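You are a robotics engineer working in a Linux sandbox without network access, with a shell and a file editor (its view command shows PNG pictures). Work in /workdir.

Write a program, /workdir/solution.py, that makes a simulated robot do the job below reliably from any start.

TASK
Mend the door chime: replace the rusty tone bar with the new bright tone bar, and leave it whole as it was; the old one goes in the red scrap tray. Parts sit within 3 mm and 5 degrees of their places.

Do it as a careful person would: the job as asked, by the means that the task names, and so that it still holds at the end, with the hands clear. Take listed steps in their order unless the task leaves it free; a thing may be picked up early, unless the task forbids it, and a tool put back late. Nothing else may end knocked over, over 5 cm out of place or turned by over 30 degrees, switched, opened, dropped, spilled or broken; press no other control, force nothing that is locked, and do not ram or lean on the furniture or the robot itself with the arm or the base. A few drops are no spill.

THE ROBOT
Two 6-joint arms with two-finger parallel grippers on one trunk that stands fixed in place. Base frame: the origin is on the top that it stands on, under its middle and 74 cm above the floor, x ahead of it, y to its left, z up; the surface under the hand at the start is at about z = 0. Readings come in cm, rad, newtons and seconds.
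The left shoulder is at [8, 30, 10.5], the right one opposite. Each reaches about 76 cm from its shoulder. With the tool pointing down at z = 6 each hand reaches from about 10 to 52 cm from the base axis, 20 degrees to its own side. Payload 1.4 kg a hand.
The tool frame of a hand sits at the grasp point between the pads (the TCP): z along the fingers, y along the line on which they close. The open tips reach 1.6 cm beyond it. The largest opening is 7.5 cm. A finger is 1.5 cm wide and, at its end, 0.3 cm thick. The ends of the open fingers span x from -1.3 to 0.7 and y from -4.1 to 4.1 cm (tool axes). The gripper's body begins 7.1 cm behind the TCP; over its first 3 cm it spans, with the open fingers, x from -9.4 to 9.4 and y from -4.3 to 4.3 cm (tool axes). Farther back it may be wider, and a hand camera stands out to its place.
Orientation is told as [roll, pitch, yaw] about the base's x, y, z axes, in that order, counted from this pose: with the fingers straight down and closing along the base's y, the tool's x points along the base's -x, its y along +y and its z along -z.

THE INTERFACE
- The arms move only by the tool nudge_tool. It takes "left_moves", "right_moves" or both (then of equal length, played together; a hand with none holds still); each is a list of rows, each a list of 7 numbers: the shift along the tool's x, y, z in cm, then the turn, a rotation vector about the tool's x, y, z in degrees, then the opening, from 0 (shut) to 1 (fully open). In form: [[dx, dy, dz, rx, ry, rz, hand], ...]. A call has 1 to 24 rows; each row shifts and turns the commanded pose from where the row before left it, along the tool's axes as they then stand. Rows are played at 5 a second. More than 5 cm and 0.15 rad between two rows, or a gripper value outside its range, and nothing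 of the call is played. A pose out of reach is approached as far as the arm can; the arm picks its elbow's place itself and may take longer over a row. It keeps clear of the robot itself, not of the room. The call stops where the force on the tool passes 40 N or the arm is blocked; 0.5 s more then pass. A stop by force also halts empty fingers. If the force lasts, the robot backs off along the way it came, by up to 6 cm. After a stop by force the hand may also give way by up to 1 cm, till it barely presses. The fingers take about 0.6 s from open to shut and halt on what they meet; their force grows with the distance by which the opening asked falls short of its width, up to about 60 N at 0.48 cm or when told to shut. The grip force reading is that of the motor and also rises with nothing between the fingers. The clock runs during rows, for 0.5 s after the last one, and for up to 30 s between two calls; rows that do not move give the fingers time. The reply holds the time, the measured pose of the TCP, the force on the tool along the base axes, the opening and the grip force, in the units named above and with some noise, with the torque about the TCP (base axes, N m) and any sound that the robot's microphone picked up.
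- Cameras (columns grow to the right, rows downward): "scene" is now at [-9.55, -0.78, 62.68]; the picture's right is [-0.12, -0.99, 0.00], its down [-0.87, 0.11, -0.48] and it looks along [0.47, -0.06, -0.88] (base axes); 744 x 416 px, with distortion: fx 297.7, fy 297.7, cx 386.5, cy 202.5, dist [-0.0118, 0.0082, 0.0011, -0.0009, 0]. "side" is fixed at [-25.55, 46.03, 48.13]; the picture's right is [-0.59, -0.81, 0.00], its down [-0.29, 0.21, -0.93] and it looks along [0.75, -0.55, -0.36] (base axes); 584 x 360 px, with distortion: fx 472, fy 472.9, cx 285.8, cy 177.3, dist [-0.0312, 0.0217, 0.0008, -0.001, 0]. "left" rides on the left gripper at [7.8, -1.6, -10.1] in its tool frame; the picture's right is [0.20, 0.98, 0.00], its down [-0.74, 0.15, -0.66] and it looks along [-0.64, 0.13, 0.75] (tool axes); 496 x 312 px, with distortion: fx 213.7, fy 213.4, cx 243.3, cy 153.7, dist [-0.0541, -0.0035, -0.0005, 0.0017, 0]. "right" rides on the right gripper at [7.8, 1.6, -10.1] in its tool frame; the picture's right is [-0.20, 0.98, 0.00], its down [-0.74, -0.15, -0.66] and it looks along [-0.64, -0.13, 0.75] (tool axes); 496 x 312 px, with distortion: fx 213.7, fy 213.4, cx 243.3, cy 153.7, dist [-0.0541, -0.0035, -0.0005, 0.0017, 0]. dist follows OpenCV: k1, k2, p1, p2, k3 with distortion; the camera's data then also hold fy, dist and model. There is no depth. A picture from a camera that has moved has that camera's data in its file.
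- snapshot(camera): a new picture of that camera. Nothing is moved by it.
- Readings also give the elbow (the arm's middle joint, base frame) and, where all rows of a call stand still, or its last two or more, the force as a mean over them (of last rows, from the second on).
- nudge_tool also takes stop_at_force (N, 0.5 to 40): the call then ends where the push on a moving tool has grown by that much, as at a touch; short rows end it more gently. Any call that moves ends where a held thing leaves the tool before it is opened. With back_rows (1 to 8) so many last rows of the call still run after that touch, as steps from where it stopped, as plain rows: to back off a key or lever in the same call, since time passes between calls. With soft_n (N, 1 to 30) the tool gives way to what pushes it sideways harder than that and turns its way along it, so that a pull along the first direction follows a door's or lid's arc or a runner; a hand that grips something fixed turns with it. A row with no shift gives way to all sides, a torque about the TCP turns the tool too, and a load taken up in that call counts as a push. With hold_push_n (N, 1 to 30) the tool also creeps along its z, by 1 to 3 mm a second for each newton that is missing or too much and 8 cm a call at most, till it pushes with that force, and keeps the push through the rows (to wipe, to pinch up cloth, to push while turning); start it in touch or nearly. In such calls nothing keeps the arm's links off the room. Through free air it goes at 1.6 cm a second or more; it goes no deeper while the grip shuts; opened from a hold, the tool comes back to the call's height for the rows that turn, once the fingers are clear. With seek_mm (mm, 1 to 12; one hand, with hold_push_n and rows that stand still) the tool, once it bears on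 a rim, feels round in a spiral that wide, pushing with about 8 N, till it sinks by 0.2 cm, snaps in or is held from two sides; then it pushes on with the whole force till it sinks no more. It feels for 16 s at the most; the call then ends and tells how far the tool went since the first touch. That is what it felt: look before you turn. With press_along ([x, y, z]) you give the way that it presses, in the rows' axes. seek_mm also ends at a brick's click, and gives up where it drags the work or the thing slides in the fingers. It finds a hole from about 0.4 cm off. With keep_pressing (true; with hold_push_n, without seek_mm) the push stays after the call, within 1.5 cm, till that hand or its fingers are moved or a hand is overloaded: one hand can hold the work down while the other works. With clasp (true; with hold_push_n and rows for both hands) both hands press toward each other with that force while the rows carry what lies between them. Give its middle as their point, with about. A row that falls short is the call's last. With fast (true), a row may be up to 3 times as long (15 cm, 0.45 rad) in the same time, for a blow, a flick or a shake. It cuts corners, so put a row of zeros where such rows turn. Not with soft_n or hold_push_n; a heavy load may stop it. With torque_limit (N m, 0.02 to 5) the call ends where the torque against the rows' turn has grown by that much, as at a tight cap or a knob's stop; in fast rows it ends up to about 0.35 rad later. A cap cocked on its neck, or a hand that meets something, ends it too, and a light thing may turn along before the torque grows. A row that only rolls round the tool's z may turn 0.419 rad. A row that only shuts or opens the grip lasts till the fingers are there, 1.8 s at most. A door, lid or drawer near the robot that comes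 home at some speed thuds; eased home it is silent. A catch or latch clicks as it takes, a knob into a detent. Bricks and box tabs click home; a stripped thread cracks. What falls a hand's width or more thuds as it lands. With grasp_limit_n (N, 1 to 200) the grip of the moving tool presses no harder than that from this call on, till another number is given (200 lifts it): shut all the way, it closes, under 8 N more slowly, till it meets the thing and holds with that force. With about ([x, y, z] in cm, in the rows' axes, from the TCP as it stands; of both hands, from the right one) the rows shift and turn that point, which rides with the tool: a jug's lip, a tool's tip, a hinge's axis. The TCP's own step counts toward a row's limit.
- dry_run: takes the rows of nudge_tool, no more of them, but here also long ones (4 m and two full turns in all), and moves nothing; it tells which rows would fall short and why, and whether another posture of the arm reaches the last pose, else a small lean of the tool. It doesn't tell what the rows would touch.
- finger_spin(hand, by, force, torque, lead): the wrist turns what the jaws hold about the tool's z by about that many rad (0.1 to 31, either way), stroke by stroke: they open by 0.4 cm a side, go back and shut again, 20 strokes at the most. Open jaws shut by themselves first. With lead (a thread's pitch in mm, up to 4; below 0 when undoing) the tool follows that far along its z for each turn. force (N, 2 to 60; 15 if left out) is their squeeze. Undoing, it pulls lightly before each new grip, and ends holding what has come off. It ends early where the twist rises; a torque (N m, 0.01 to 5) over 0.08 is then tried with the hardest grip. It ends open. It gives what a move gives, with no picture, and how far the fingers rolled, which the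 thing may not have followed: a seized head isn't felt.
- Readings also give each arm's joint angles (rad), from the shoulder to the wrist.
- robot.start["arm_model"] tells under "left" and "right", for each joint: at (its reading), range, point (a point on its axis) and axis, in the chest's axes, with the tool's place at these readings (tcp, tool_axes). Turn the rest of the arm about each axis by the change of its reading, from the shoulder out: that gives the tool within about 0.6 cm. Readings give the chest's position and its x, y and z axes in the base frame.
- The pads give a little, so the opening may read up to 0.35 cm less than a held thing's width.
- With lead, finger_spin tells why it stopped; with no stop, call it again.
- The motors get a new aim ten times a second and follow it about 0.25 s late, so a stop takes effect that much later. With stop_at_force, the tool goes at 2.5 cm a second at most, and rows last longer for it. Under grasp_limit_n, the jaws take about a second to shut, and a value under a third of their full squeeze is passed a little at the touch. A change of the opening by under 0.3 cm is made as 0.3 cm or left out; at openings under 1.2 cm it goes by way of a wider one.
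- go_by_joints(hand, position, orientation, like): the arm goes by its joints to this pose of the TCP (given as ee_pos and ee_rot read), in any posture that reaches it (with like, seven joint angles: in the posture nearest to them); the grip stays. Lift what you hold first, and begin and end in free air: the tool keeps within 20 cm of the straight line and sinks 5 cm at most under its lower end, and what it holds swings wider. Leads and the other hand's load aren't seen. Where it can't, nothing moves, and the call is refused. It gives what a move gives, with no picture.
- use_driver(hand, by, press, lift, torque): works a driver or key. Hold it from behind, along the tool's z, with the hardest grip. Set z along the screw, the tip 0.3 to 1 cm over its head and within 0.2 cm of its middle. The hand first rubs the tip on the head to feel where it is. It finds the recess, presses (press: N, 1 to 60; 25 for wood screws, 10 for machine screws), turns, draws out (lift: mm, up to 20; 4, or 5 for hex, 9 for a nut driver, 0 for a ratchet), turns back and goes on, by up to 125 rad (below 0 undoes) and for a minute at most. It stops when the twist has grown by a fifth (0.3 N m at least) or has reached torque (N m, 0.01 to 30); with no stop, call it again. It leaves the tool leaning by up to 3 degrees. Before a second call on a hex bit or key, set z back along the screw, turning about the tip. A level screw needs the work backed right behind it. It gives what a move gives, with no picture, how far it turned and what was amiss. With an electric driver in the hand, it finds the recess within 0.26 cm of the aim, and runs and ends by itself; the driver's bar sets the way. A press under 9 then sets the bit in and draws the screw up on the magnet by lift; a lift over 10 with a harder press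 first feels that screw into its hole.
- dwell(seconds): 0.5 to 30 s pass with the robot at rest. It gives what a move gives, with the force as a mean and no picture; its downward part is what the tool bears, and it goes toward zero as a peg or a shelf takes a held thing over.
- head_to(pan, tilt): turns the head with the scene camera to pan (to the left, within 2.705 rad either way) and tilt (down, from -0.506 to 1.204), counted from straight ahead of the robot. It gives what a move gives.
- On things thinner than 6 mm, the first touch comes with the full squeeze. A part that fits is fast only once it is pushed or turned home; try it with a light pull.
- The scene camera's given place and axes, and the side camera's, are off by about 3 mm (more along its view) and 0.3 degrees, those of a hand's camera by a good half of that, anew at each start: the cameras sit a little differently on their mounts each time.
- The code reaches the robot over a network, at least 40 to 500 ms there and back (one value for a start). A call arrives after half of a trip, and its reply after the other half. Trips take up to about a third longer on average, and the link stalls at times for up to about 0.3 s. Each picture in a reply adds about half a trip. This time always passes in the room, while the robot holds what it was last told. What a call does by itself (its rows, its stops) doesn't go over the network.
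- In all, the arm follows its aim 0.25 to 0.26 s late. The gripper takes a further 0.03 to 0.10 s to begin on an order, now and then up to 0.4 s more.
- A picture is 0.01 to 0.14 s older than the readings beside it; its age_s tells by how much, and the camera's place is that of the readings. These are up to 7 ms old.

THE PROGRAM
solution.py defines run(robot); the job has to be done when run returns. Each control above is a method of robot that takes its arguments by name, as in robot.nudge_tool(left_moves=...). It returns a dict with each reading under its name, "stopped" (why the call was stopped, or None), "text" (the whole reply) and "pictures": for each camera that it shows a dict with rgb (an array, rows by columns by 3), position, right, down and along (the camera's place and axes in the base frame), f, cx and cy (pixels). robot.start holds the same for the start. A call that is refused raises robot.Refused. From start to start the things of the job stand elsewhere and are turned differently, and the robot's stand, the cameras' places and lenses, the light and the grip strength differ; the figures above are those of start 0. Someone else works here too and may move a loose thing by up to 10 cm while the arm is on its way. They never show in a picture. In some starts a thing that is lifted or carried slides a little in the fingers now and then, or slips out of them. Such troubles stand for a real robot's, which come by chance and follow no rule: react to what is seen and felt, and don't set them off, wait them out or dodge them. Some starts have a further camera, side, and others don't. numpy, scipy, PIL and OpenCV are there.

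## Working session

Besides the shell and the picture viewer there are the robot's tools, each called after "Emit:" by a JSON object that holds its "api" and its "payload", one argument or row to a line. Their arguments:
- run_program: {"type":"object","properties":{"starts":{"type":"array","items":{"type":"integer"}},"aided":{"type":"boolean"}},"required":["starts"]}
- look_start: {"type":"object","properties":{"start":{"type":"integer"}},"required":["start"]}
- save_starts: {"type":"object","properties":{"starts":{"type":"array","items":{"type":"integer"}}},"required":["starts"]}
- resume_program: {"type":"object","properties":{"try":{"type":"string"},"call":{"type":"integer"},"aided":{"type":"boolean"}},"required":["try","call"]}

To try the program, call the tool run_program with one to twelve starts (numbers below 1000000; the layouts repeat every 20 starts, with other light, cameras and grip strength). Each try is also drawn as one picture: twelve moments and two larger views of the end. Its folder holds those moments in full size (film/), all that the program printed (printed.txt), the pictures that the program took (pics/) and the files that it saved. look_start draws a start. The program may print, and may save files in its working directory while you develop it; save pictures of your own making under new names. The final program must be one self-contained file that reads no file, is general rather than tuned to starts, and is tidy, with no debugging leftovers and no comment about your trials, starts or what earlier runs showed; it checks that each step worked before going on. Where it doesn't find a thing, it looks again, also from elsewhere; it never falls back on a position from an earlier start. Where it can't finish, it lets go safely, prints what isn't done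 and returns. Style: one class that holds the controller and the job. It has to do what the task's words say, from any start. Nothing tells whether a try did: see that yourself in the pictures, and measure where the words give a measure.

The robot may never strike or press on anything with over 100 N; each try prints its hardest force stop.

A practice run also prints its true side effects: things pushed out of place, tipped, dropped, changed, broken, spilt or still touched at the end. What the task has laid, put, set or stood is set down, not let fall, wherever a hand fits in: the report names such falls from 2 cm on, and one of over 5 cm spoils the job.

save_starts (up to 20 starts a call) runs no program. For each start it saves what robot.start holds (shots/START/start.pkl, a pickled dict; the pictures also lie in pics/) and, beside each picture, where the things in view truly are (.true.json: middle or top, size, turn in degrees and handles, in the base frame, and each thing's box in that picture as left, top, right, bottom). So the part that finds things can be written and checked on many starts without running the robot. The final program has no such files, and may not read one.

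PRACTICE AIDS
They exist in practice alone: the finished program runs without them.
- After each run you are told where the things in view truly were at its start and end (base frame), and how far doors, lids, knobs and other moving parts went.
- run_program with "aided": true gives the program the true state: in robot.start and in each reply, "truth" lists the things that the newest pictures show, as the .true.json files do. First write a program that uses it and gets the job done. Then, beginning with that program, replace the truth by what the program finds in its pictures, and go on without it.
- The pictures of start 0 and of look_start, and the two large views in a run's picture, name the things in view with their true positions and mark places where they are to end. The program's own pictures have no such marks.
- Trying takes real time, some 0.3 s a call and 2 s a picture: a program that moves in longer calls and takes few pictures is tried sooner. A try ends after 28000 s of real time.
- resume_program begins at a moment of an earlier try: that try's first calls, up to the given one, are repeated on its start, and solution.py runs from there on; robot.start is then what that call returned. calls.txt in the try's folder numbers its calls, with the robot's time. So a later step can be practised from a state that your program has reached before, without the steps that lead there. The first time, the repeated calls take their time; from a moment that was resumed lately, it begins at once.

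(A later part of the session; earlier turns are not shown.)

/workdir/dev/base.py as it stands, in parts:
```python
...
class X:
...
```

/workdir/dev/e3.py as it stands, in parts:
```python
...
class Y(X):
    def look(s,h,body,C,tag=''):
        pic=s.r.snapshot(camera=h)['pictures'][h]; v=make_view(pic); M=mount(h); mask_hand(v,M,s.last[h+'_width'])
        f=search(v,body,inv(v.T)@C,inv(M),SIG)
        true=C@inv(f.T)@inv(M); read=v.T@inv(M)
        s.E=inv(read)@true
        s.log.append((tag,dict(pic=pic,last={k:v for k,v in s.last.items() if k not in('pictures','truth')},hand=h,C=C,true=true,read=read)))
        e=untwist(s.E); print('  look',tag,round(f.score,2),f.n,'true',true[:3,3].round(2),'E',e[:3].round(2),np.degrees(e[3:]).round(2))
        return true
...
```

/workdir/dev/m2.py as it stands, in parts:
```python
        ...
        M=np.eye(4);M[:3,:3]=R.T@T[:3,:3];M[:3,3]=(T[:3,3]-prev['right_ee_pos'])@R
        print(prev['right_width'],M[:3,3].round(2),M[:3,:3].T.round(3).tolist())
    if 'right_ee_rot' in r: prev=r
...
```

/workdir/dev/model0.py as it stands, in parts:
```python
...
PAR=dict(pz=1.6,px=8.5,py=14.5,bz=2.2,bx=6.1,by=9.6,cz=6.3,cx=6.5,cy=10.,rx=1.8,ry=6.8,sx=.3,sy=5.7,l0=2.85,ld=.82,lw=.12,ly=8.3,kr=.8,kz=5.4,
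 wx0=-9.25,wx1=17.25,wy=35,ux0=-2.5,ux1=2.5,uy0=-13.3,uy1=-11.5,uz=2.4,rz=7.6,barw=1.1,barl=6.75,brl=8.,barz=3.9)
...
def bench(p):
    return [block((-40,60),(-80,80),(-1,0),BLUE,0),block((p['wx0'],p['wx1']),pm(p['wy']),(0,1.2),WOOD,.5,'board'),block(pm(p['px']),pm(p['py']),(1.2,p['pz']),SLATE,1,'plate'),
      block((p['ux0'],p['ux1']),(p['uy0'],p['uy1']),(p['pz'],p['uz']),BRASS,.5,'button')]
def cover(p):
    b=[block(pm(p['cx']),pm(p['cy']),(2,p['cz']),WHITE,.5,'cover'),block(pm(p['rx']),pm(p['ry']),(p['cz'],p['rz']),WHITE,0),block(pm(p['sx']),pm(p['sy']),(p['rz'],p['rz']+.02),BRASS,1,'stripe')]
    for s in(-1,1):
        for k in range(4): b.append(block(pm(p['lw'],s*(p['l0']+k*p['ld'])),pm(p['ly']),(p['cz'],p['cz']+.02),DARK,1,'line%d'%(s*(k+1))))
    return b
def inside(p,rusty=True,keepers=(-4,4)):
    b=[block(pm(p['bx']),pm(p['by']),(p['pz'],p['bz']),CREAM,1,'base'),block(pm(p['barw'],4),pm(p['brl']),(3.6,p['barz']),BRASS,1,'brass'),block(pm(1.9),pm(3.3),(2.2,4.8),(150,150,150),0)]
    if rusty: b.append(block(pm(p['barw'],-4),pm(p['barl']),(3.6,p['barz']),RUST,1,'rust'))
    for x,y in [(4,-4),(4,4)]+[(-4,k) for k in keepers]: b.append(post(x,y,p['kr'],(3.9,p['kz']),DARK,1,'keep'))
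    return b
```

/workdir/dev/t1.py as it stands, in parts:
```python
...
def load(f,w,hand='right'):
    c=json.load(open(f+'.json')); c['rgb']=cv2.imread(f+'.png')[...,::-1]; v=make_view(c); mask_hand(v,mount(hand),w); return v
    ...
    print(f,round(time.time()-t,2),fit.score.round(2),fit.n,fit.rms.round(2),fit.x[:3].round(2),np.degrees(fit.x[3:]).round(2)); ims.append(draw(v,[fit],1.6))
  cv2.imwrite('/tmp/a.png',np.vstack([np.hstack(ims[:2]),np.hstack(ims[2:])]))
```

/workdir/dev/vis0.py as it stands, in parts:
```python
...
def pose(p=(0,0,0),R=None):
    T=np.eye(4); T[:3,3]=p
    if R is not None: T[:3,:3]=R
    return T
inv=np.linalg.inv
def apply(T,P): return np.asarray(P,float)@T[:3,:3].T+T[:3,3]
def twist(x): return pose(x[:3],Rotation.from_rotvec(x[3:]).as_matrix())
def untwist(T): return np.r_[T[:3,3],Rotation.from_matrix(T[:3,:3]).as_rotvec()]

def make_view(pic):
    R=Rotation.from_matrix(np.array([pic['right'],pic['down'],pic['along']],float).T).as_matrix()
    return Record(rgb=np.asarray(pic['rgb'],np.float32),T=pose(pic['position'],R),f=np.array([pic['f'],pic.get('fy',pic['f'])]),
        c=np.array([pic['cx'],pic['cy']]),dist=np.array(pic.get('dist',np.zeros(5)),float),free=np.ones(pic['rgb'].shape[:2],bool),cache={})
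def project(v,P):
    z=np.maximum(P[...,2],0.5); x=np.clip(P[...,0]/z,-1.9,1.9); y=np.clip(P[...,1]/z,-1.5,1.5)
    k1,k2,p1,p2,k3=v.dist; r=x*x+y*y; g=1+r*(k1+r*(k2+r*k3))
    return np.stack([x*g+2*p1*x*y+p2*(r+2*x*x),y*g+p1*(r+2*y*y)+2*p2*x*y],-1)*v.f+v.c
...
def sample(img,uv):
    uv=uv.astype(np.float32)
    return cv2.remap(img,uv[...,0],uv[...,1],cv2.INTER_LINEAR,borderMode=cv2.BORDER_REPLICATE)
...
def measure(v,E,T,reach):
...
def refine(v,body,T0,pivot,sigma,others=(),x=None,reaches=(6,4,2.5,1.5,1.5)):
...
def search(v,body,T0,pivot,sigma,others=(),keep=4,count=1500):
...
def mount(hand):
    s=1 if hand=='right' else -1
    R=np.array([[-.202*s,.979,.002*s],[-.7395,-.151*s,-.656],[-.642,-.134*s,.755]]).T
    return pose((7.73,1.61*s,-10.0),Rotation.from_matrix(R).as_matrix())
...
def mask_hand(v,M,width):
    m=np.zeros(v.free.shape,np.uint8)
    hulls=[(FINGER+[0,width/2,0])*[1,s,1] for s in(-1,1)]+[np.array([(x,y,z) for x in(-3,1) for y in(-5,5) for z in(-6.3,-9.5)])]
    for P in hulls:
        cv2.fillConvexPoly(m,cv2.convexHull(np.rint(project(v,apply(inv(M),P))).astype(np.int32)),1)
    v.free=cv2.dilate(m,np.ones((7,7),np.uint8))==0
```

```bash
cd /workdir; grep -A3 'w 0.0 g 39' runs/004_start6/printed.txt | cut -c1-400; cat > dev/ba.py <<'EOF'
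import sys,pickle,glob; sys.path.insert(0,'dev')
from model0 import *
from scipy.optimize import least_squares
import collections
SIG=np.array([.5,.5,.4,.05,.05,.05])
def views(paths):
    out=[]
    for f in paths:
        for tag,r in pickle.load(open(f,'rb')):
            if 'pic' not in r: continue
            v=make_view(r['pic']); mask_hand(v,mount(r['hand']),r['last'][r['hand']+'_width']); v.tag=tag; v.r=r; v.T0=inv(v.T)@r['C']; v.M=mount(r['hand']); out.append(v)
    return out
if __name__=='__main__':
    V=views(glob.glob('runs/004_*/log.pkl'))
    V=[v for i,v in enumerate(V) if i%25<20]
    p=dict(PAR); keys=[k for k in p if k not in('barw','barl','brl','barz','rx','ry')]
    body=lambda p,t:bench(p)+(cover(p) if t=='cover' else inside(p))
    for v in V: v.fit=search(v,body(p,v.tag),v.T0,inv(v.M),SIG)
    for it,reach in enumerate((4,3,3,2,2,1.5,1.5)):
        H=np.zeros((len(keys),)*2); g=np.zeros(len(keys)); res=collections.defaultdict(list)
        for v in V:
            B=body(p,v.tag); f=v.fit=refine(v,B,v.T0,inv(v.M),SIG,x=v.fit.x,reaches=(reach,reach,reach)); T=f.T; E=f.E
            uv,n,off,w=measure(v,E,T,reach)
            eye=inv(T)[:3,3]; gap=7*np.linalg.norm(T[:3,3])/v.f[0]
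            # which primitive & fractional coords
            def frac(B):
                lo=np.zeros_like(E.P);hi=lo.copy()
                for i,(P,N) in enumerate(zip(E.P,E.N)):
                    c=[j for j,s in enumerate(B) if s.name and N.startswith(s.name) and (P>=s.lo-1e-6).all() and (P<=s.hi+1e-6).all()]; idx.append(c[0])
            idx=[]; frac(B); lo=np.array([s.lo for s in B])[idx]; hi=np.array([s.hi for s in B])[idx]; fr=(E.P-lo)/(hi-lo)
            Jp=[]
            for k in keys:
                q=dict(p); q[k]+=1e-3; B2=body(q,v.tag); lo=np.array([s.lo for s in B2])[idx]; hi=np.array([s.hi for s in B2])[idx]
                Jp.append(((project(v,apply(T,lo+fr*(hi-lo)))-uv)*n).sum(1)/1e-3)
            Jp=np.array(Jp).T; Jx=np.stack([((project(v,apply(T@twist(1e-4*e),E.P))-uv)*n).sum(1)/1e-4 for e in np.eye(6)],1)
            ww=w*np.where(E.W<.35,E.W*.1,E.W)/(1+(off/(reach*.6))**2)**2
            A=Jx.T@(Jx*ww[:,None]); Bm=Jx.T@(Jp*ww[:,None]); S=Bm.T@inv(A)
            H+=Jp.T@(Jp*ww[:,None])-S@Bm; g+=Jp.T@(ww*off)-S@(Jx.T@(ww*off))
            for N,o,ww_,dc in zip(E.N,off,w,n):
                if ww_>0: res[N].append(o)
        d=np.linalg.solve(H+np.eye(len(keys))*5,g)
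        for k,dd in zip(keys,d): p[k]+=dd
        print(it,np.mean([v.fit.score for v in V]).round(3),np.mean([v.fit.rms for v in V]).round(3))
    print({k:round(float(x),3) for k,x in p.items()})
    print({str(k):(len(r),round(float(np.median(r)),2),round(float(np.std(r)),2)) for k,r in res.items() if len(r)>15 and not k.startswith('line')})
    pickle.dump(p,open('/tmp/par.pkl','wb'))
    for v in V[:20]:
        e=untwist(inv(v.T@inv(v.M))@v.r['C']@inv(v.fit.T)@inv(v.M)); print(v.tag,v.fit.score.round(2),e[:3].round(2),np.degrees(e[3:]).round(2))
EOF
python3 dev/ba.py
```

```text
 t 27.5 cmd [ 16.41 -13.03   6.98] pos [16.43, -13.07, 7.36] rot [  3.1 -11.4  87.6] F [-0.7, -0.6, 0.8] w 0.0 g 39.6 stop stopped in row 6 (right hand): the held thing left the tool; the commanded pose is now the measured one pics []
 t 28.8 cmd [ 16.41 -13.03   4.48] pos [16.36, -13.02, 7.38] rot [  3.  -11.5  87.8] F [-0.5, -0.5, 0.2] w 0.0 g 39.2 stop stopped in row 4 (right hand): the force on the tool changed by as much as was asked; the commanded pose now lies on the row's line, as far along as the tool got pics []
grip t 30.0 cmd [ 16.36 -13.02   7.38] pos [16.42, -13.03, 7.39] rot [  3.  -11.5  87.8] F [-0.7, 0.7, 0.0] w 5.3 g 0.1 stop None pics []
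 t 31.4 cmd [ 16.41 -13.03  12.48] pos [16.44, -13.28, 12.16] rot [  3.  -10.9  87.1] F [0.3, -1.2, -1.6] w 5.3 g 0.1 stop None pics []
 t 34.5 cmd [ 32.28 -13.01  13.49] pos [32.38, -13.05, 13.49] rot [ 2.7 -1.1 -2.3] F [-0.8, 0.1, -1.0] w 5.3 g 0.1 stop None pics []
0 0.801 0.389
1 0.943 0.243
2 0.95 0.225
3 0.957 0.212
4 0.956 0.211
5 0.956 0.21
6 0.956 0.209
{'pz': 1.861, 'px': 8.495, 'py': 14.489, 'bz': 2.51, 'bx': 5.984, 'by': 9.463, 'cz': 6.207, 'cx': 6.424, 'cy': 9.919, 'rx': 1.8, 'ry': 6.8, 'sx': 0.297, 'sy': 6.003, 'l0': 2.802, 'ld': 0.8, 'lw': 0.12, 'ly': 8.505, 'kr': 0.781, 'kz': 5.267, 'wx0': -9.204, 'wx1': 17.178, 'wy': 34.907, 'ux0': -2.434, 'ux1': 2.505, 'uy0': -13.506, 'uy1': -11.723, 'uz': 2.788, 'rz': 7.62, 'barw': 1.1, 'barl': 6.75, 'brl': 8.0, 'barz': 3.9}
{'boardy0T': (171, -0.03, 0.08), 'boardx1T': (655, 0.01, 0.17), 'boardx0T': (269, -0.01, 0.17), 'platey0T': (229, 0.03, 0.18), 'platex1T': (565, -0.0, 0.21), 'platey1T': (408, -0.01, 0.11), 'buttony0T': (72, 0.09, 0.45), 'buttonx1T': (32, -0.0, 0.42), 'buttonx0B': (22, 1.21, 0.76), 'covery0T': (49, -0.14, 0.17), 'coverV': (20, 1.08, 1.29), 'coverx1T': (317, 0.09, 0.26), 'covery1T': (243, 0.06, 0.14), 'stripey0T': (27, 0.0, 0.12), 'stripex1T': (288, 0.0, 0.08), 'stripey1T': (36, -0.04, 0.17), 'stripex0T': (287, 0.02, 0.1), 'boardy1T': (414, 0.0, 0.19), 'platex0T': (435, -0.02, 0.29), 'coverx0T': (212, -0.12, 0.37), 'platey0B': (22, 0.09, 0.32), 'buttony0B': (19, 0.84, 0.25), 'buttony1T': (30, 0.06, 0.27), 'covery0B': (28, -0.31, 0.2), 'boardx0B': (89, 0.14, 0.56), 'platex0B': (156, 0.99, 0.46), 'buttony1B': (17, 1.64, 0.09), 'basey0T': (116, -0.02, 0.11), 'basex1T': (91, 0.04, 0.27), 'basey1T': (275, -0.03, 0.12), 'basex0B': (162, 0.83, 0.66), 'brassx1T': (244, 0.03, 0.24), 'brassy1T': (47, 0.24, 0.25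), 'brassx0B': (101, 1.4, 0.67), 'rusty0T': (24, 0.18, 0.13), 'rustx1T': (296, 0.09, 0.17), 'rusty1T': (60, 0.34, 0.17), 'rustx0B': (307, 0.05, 0.29), 'keepT': (931, -0.03, 0.33), 'keepB': (877, 0.27, 0.27), 'keepS': (248, -0.07, 0.46), 'brassy0T': (26, 0.06, 0.16), 'basey0B': (80, 0.71, 0.41), 'basex0T': (187, -0.03, 0.15), 'rusty0B': (16, 0.08, 0.68), 'rustx0T': (36, 0.04, 0.13)}
cover 1.0 [-0.05 -0.11  0.11] [-1.54  1.75  2.61]
cover 0.99 [ 0.06 -0.12  0.21] [-2.11  0.73  2.9 ]
cover 0.99 [-0.09  0.5   0.32] [-1.75 -1.98  2.57]
cover 0.99 [0.17 0.42 0.13] [-1.74 -1.55  2.92]
cover 0.99 [ 0.29  0.37 -0.01] [-1.73 -1.26  3.03]
cover 0.99 [0.22 0.43 0.21] [-1.92 -1.47  2.9 ]
cover 0.99 [0.28 0.4  0.19] [-1.86 -1.44  2.88]
cover 0.99 [0.16 0.46 0.21] [-1.99 -1.49  2.7 ]
cover 0.99 [0.12 0.47 0.22] [-2.   -1.46  2.65]
inside 0.92 [-0.1   0.02  0.12] [-1.63  1.51  2.61]
inside 0.94 [-0.05 -0.09  0.16] [-1.55  1.73  2.63]
inside 0.9 [-0.05  0.02  0.12] [-1.62  1.57  2.57]
inside 0.92 [ 0.16 -0.17  0.23] [-1.91  1.08  2.77]
inside 0.92 [0.16 0.31 0.29] [-2.24 -0.35  2.54]
inside 0.89 [-0.01  0.52  0.28] [-1.76 -1.95  2.65]
inside 0.94 [0.31 0.45 0.17] [-1.86 -1.25  2.88]
inside 0.96 [0.35 0.44 0.27] [-2.03 -1.08  2.89]
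inside 0.92 [0.11 0.54 0.42] [-2.06 -1.31  2.51]
inside 0.95 [0.02 0.57 0.38] [-1.92 -1.6   2.53]
inside 0.96 [0.03 0.56 0.37] [-1.85 -1.62  2.53]
```

```bash
cd /workdir; cat > dev/err.py <<'EOF'
import sys,pickle,glob; sys.path.insert(0,'dev')
from ba import *
p=pickle.load(open('/tmp/par.pkl','rb'))
body=lambda p,t:bench(p)+(cover(p) if t=='cover' else inside(p))
def screws(m,q):
    T=np.eye(4); out=[]
    for a,pt,ax,qq in zip(m['at'],m['point'],m['axis'],q):
        ax=np.array(ax);pt=np.array(pt)
        if not ax.any(): continue
        out.append((apply(T,pt)+[0,0,10.5],T[:3,:3]@ax))
        r=Rotation.from_rotvec(ax*(qq-a)).as_matrix(); T=T@pose(pt-r@pt,r)
    return out
for s in (0,6):
    m=pickle.load(open(f'shots/{s}/start.pkl','rb'))['arm_model']['right']
    V=views([f'runs/004_start{s}/log.pkl']); A=[];b=[];Gs=[]
    for v in V:
        f=search(v,body(p,v.tag),v.T0,inv(v.M),SIG); read=v.T@inv(v.M)
        e=untwist(inv(read)@v.r['C']@inv(f.T)@inv(v.M)); R=read[:3,:3]
        S=screws(m,v.r['last']['right_joint angles'])
        J=np.array([np.r_[R.T@np.cross(ax,read[:3,3]-pt),R.T@ax] for pt,ax in S]).T
        Bs=np.zeros((6,3));Bs[:3]=R.T
        G=np.stack([J[:,i]*np.cross(read[:3,3]-S[i][0],[0,0,-1])@S[i][1]/30 if False else J[:,i]*(np.cross(read[:3,3]-S[i][0],[0,0,-1])@S[i][1])/30 for i in(1,2,3)],1)
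        A.append(np.c_[J,np.eye(6)[:,:5],Bs,G]);b.append(e)
    A=np.array(A);b=np.array(b);W=np.array([1/.03]*3+[1/.001]*3)
    for name,sig in [('joints',[.03]*6+[.15]*3+[.003]*2+[1e-5]*3+[1e-6]*3),('joints+tool',[.03]*6+[1]*3+[.03]*2+[1e-5]*3+[1e-6]*3),('joints+base',[.03]*6+[.15]*3+[.003]*2+[1]*3+[1e-6]*3),('all',[.03]*6+[1]*3+[.03]*2+[1]*3+[.03]*3)]:
        sig=np.array(sig);AA=(A*W[None,:,None]).reshape(-1,len(sig));bb=(b*W).ravel()
        x=np.linalg.solve(AA.T@AA+np.diag(1/sig**2),AA.T@bb); r=b-A@x
        print(s,name,'q',np.degrees(x[:6]).round(2),'tool',x[6:9].round(2),np.degrees(x[9:11]).round(2),'base',x[11:14].round(2),'g',np.degrees(x[14:]).round(2),'\n    res',r[:,:3].std(0).round(3),np.degrees(r[:,3:].std(0)).round(2))
    print(np.c_[r[:,:3],np.degrees(r[:,3:])].round(2)[19:])
EOF
python3 dev/err.py
```

```text
0 joints q [-1.33  0.36  0.39  0.38 -2.14  1.35] tool [-0.25  0.09 -0.16] [-0.01 -0.21] base [ 0. -0. -0.] g [0. 0. 0.] 
    res [0.067 0.057 0.045] [0.13 0.11 0.1 ]
0 joints+tool q [-1.33  0.36  0.42  0.35 -2.14  1.35] tool [-0.25  0.09 -0.17] [-0.01 -0.21] base [ 0. -0. -0.] g [0. 0. 0.] 
    res [0.067 0.057 0.045] [0.13 0.11 0.1 ]
0 joints+base q [-0.53 -0.24  0.55  0.81 -2.14  2.14] tool [-0.29  0.04 -0.38] [ 0.05 -0.16] base [ 0.45 -0.35 -0.51] g [0. 0. 0.] 
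    res [0.05  0.051 0.041] [0.07 0.11 0.1 ]
0 all q [-0.8  -1.17  1.83  0.87 -2.2   1.87] tool [-0.28  0.03 -0.31] [ 0.09 -0.15] base [ 0.51 -0.11 -0.48] g [ 0.49 -1.09  1.96] 
    res [0.053 0.047 0.035] [0.07 0.08 0.1 ]
[[-0.05  0.02 -0.    0.03 -0.05 -0.1 ]
 [ 0.04 -0.01  0.01 -0.03 -0.01  0.01]
 [ 0.11 -0.02  0.01  0.08 -0.05  0.12]
 [-0.04  0.02  0.02  0.04 -0.07 -0.11]
 [ 0.03 -0.03  0.04  0.06 -0.07  0.03]
 [ 0.03 -0.01  0.01  0.01 -0.03  0.08]]
6 joints q [ 1.5  -0.68  1.46 -1.99  2.16 -0.7 ] tool [-0.11  0.09 -0.47] [ 0.09 -0.16] base [-0.  0. -0.] g [ 0. -0. -0.] 
    res [0.074 0.09  0.035] [0.09 0.14 0.12]
6 joints+tool q [ 1.51 -0.68  1.56 -2.09  2.16 -0.69] tool [-0.12  0.08 -0.52] [ 0.09 -0.16] base [-0.  0. -0.] g [ 0. -0. -0.] 
    res [0.073 0.091 0.035] [0.09 0.14 0.12]
6 joints+base q [ 0.58 -0.54  1.03 -1.64  2.23 -1.61] tool [-0.08  0.14 -0.53] [-0.01 -0.21] base [-0.31  0.47 -0.17] g [0. 0. 0.] 
    res [0.051 0.058 0.034] [0.07 0.14 0.12]
6 all q [ 0.21 -1.2   1.96 -1.61  2.2  -1.99] tool [-0.06  0.14 -0.4 ] [ 0.01 -0.2 ] base [-0.32  0.71  0.  ] g [ 0.46 -0.71  2.02] 
    res [0.048 0.059 0.034] [0.07 0.1  0.12]
[[-0.04  0.03  0.01  0.03 -0.02 -0.13]
 [ 0.08 -0.04  0.01  0.04 -0.03  0.11]
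 [ 0.08 -0.04  0.02  0.03 -0.02  0.13]
 [-0.07  0.03  0.03  0.02 -0.01 -0.12]
 [-0.04 -0.01  0.01  0.07 -0.03 -0.03]
 [ 0.04 -0.01 -0.01  0.05 -0.02  0.05]]
```

```bash
cd /workdir; cat > dev/fing.py <<'EOF'
import sys,pickle,glob; sys.path.insert(0,'dev')
from ba import *
V=[]
for s in range(20):
    d=pickle.load(open(f'shots/{s}/start.pkl','rb'))
    for h in('left','right'):
        v=make_view(d['pictures'][h]); v.key=(s,h); v.w=d[h+'_width']; v.M=mount(h); V.append(v)
for s in (0,6):
    for v in views([f'runs/004_start{s}/log.pkl'])[:20]:
        v.free[:]=True; v.key=(s,'right'); v.w=v.r['last']['right_width']
        if v.w>4: V.append(v)
G0=np.array([(.75,.3,1.45),(.75,.75,-1.),(.8,2.4,-5.3),(-.2,0.,1.15),(-3.9,0.,-3.8)]); G=G0.copy()
def pts(G,w):
    P=[];D=[];S=[]
    for s in(-1,1):
        F=(G+[0,w/2,0])*[1,s,1]
        for (a,b),k,sg in(((0,1),np.linspace(.15,.85,8),1),((1,2),np.linspace(.1,.8,12),1),((3,4),np.linspace(.06,.7,16),-1)):
            P.append(F[a]+k[:,None]*(F[b]-F[a]));D.append(np.tile(F[b]-F[a],(len(k),1))/5);S+= [sg*s]*len(k)
    return np.vstack(P),np.vstack(D),np.array(S)
keys=sorted({v.key for v in V}); X={k:np.zeros(6) for k in keys}; sg=np.array([.12,.12,.15,.003,.003,.003])
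for it,reach in enumerate((7,5,4,3,2,2,1.5,1.5)):
    n=15+6*len(keys); H=np.zeros((n,n)); g=np.zeros(n); rs=[]
    for v in V:
        P,D,S=pts(G,v.w); dc=S[:,None]*np.array([.5,.55,.67]) if v.key[1]=='left' else S[:,None]*np.array([.65,.6,.45])
        at=lambda x:twist(x)@inv(v.M); x=X[v.key]
        E=Record(P=P,D=D,dc=dc); uv,nn,off,w=measure(v,E,at(x),reach)
        J=np.zeros((len(P),n)); i=15+6*keys.index(v.key)
        for j in range(6): J[:,i+j]=((project(v,apply(at(x+1e-4*np.eye(6)[j]),P))-uv)*nn).sum(1)/1e-4
        for j in range(15): J[:,j]=((project(v,apply(at(x),pts(G+1e-4*np.eye(15)[j].reshape(5,3),v.w)[0]))-uv)*nn).sum(1)/1e-4
        ww=w/(1+(off/(reach*.5))**2)**2/.4**2; H+=J.T@(J*ww[:,None]); g+=J.T@(ww*off); rs.append(np.where(w>0,off,np.nan))
    ps=np.r_[np.tile([.3,.3,.05],5),np.tile(sg,len(keys))]; cur=np.r_[(G-G0).ravel(),np.concatenate([X[k] for k in keys])]
    d=np.linalg.solve(H+np.diag(1/ps**2),g-cur/ps**2); G+=d[:15].reshape(5,3)
    for i,k in enumerate(keys): X[k]+=d[15+6*i:21+6*i]
    rs=np.array(rs); print(it,np.mean(np.isfinite(rs)).round(2),np.nanmedian(abs(rs)).round(3))
print(G.round(3).tolist()); print(np.nanmedian(rs,0).round(2))
for h in('left','right'):
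    A=np.array([X[k] for k in keys if k[1]==h]); print(h,A.mean(0).round(3),A.std(0).round(3))
print(X[0,'right'].round(3),X[6,'right'].round(3))
Ms={'left':[],'right':[]}
for s in range(20):
    d=pickle.load(open(f'shots/{s}/start.pkl','rb'))
    for h in Ms:
        T=pose(d[h+'_ee_pos'],Rotation.from_euler('xyz',d[h+'_ee_rot']).as_matrix()@np.diag([-1,1,-1])); Ms[h].append(untwist(inv(T)@make_view(d['pictures'][h]).T))
for h in Ms: print(h,np.mean(Ms[h],0).round(4),np.std(Ms[h],0).round(4),untwist(mount(h)).round(4))
EOF
python3 dev/fing.py
```

```text
0 0.97 1.566
1 0.96 0.221
2 0.96 0.093
3 0.95 0.084
4 0.94 0.079
5 0.94 0.078
6 0.94 0.078
7 0.94 0.077
[[0.701, 0.241, 1.45], [0.689, 0.707, -1.144], [0.671, 2.461, -5.299], [-0.719, -0.071, 1.163], [-5.267, 0.209, -3.765]]
[-0.01 -0.01  0.    0.01  0.01  0.01  0.01 -0.01  0.01  0.02  0.   -0.02
 -0.01 -0.    0.03  0.02 -0.    0.03  0.01  0.02 -0.36 -0.19 -0.05  0.14
  0.18  0.11  0.18  0.1   0.02  0.03  0.02 -0.04 -0.06 -0.05 -0.11 -0.13
  0.01 -0.01 -0.01  0.01  0.01  0.01  0.01  0.05  0.01  0.01  0.    0.
 -0.01 -0.01 -0.02  0.01  0.01  0.01  0.03  0.02  0.42  0.2   0.04 -0.09
 -0.15 -0.12 -0.14 -0.09 -0.07 -0.04 -0.04  0.   -0.02 -0.01  0.03  0.07]
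left [-0.032  0.027 -0.058  0.    -0.001  0.   ] [0.077 0.082 0.227 0.001 0.001 0.001]
right [-0.017  0.002  0.04  -0.    -0.001 -0.001] [0.087 0.079 0.198 0.001 0.001 0.001]
[-0.059 -0.009 -0.271  0.003 -0.002  0.   ] [-0.09   0.033 -0.003  0.001 -0.003 -0.001]
left [  7.7715  -1.6079 -10.1349  -0.599   -0.4882   1.3036] [0.059  0.0677 0.0189 0.0009 0.0009 0.0011] [  7.73    -1.61   -10.      -0.5999  -0.4861   1.3055]
right [  7.7631   1.6127 -10.0126  -0.5148  -0.6328   1.6897] [0.0281 0.0301 0.0219 0.0011 0.0011 0.0008] [  7.73     1.61   -10.      -0.5126  -0.6327   1.6885]
```

```bash
cd /workdir; cat > dev/sol.py <<'EOF'
import sys,pickle,glob; sys.path.insert(0,'dev')
from ba import *
p=pickle.load(open('/tmp/par.pkl','rb'))
V=views(['runs/004_start0/log.pkl']); ims=[]
for i in (10,13,17,19):
    v=V[i]; f=search(v,bench(p)+inside(p),v.T0,inv(v.M),SIG); row=[]
    for z in (3.75,5.0):
        s=45; X,Y=np.meshgrid(np.arange(4,-4,-1/s),np.arange(4.2,-4.2,-1/s),indexing='ij')
        im=sample(cv2.resize(v.rgb,None,fx=3,fy=3,interpolation=cv2.INTER_CUBIC),(project(v,apply(f.T,np.stack([X,Y,0*X+z],-1)))+.5)*3-.5)
        im=(255*(np.clip(im,0,255)/255)**.7).astype('u1')[...,::-1].copy()
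        for k in range(-3,4):
            for j in range(-4,5): cv2.circle(im,(int((4.2-j)*s),int((4-k)*s)),1,(0,255,0),-1)
        cv2.putText(im,'%d z%.2f eye %s'%(i,z,inv(f.T)[:3,3].round(0)),(3,12),0,.4,(0,255,255)); row.append(im)
    ims.append(np.vstack(row))
cv2.imwrite('/tmp/a.png',np.hstack(ims))
EOF
python3 dev/sol.py
```

```text
(no output)
```

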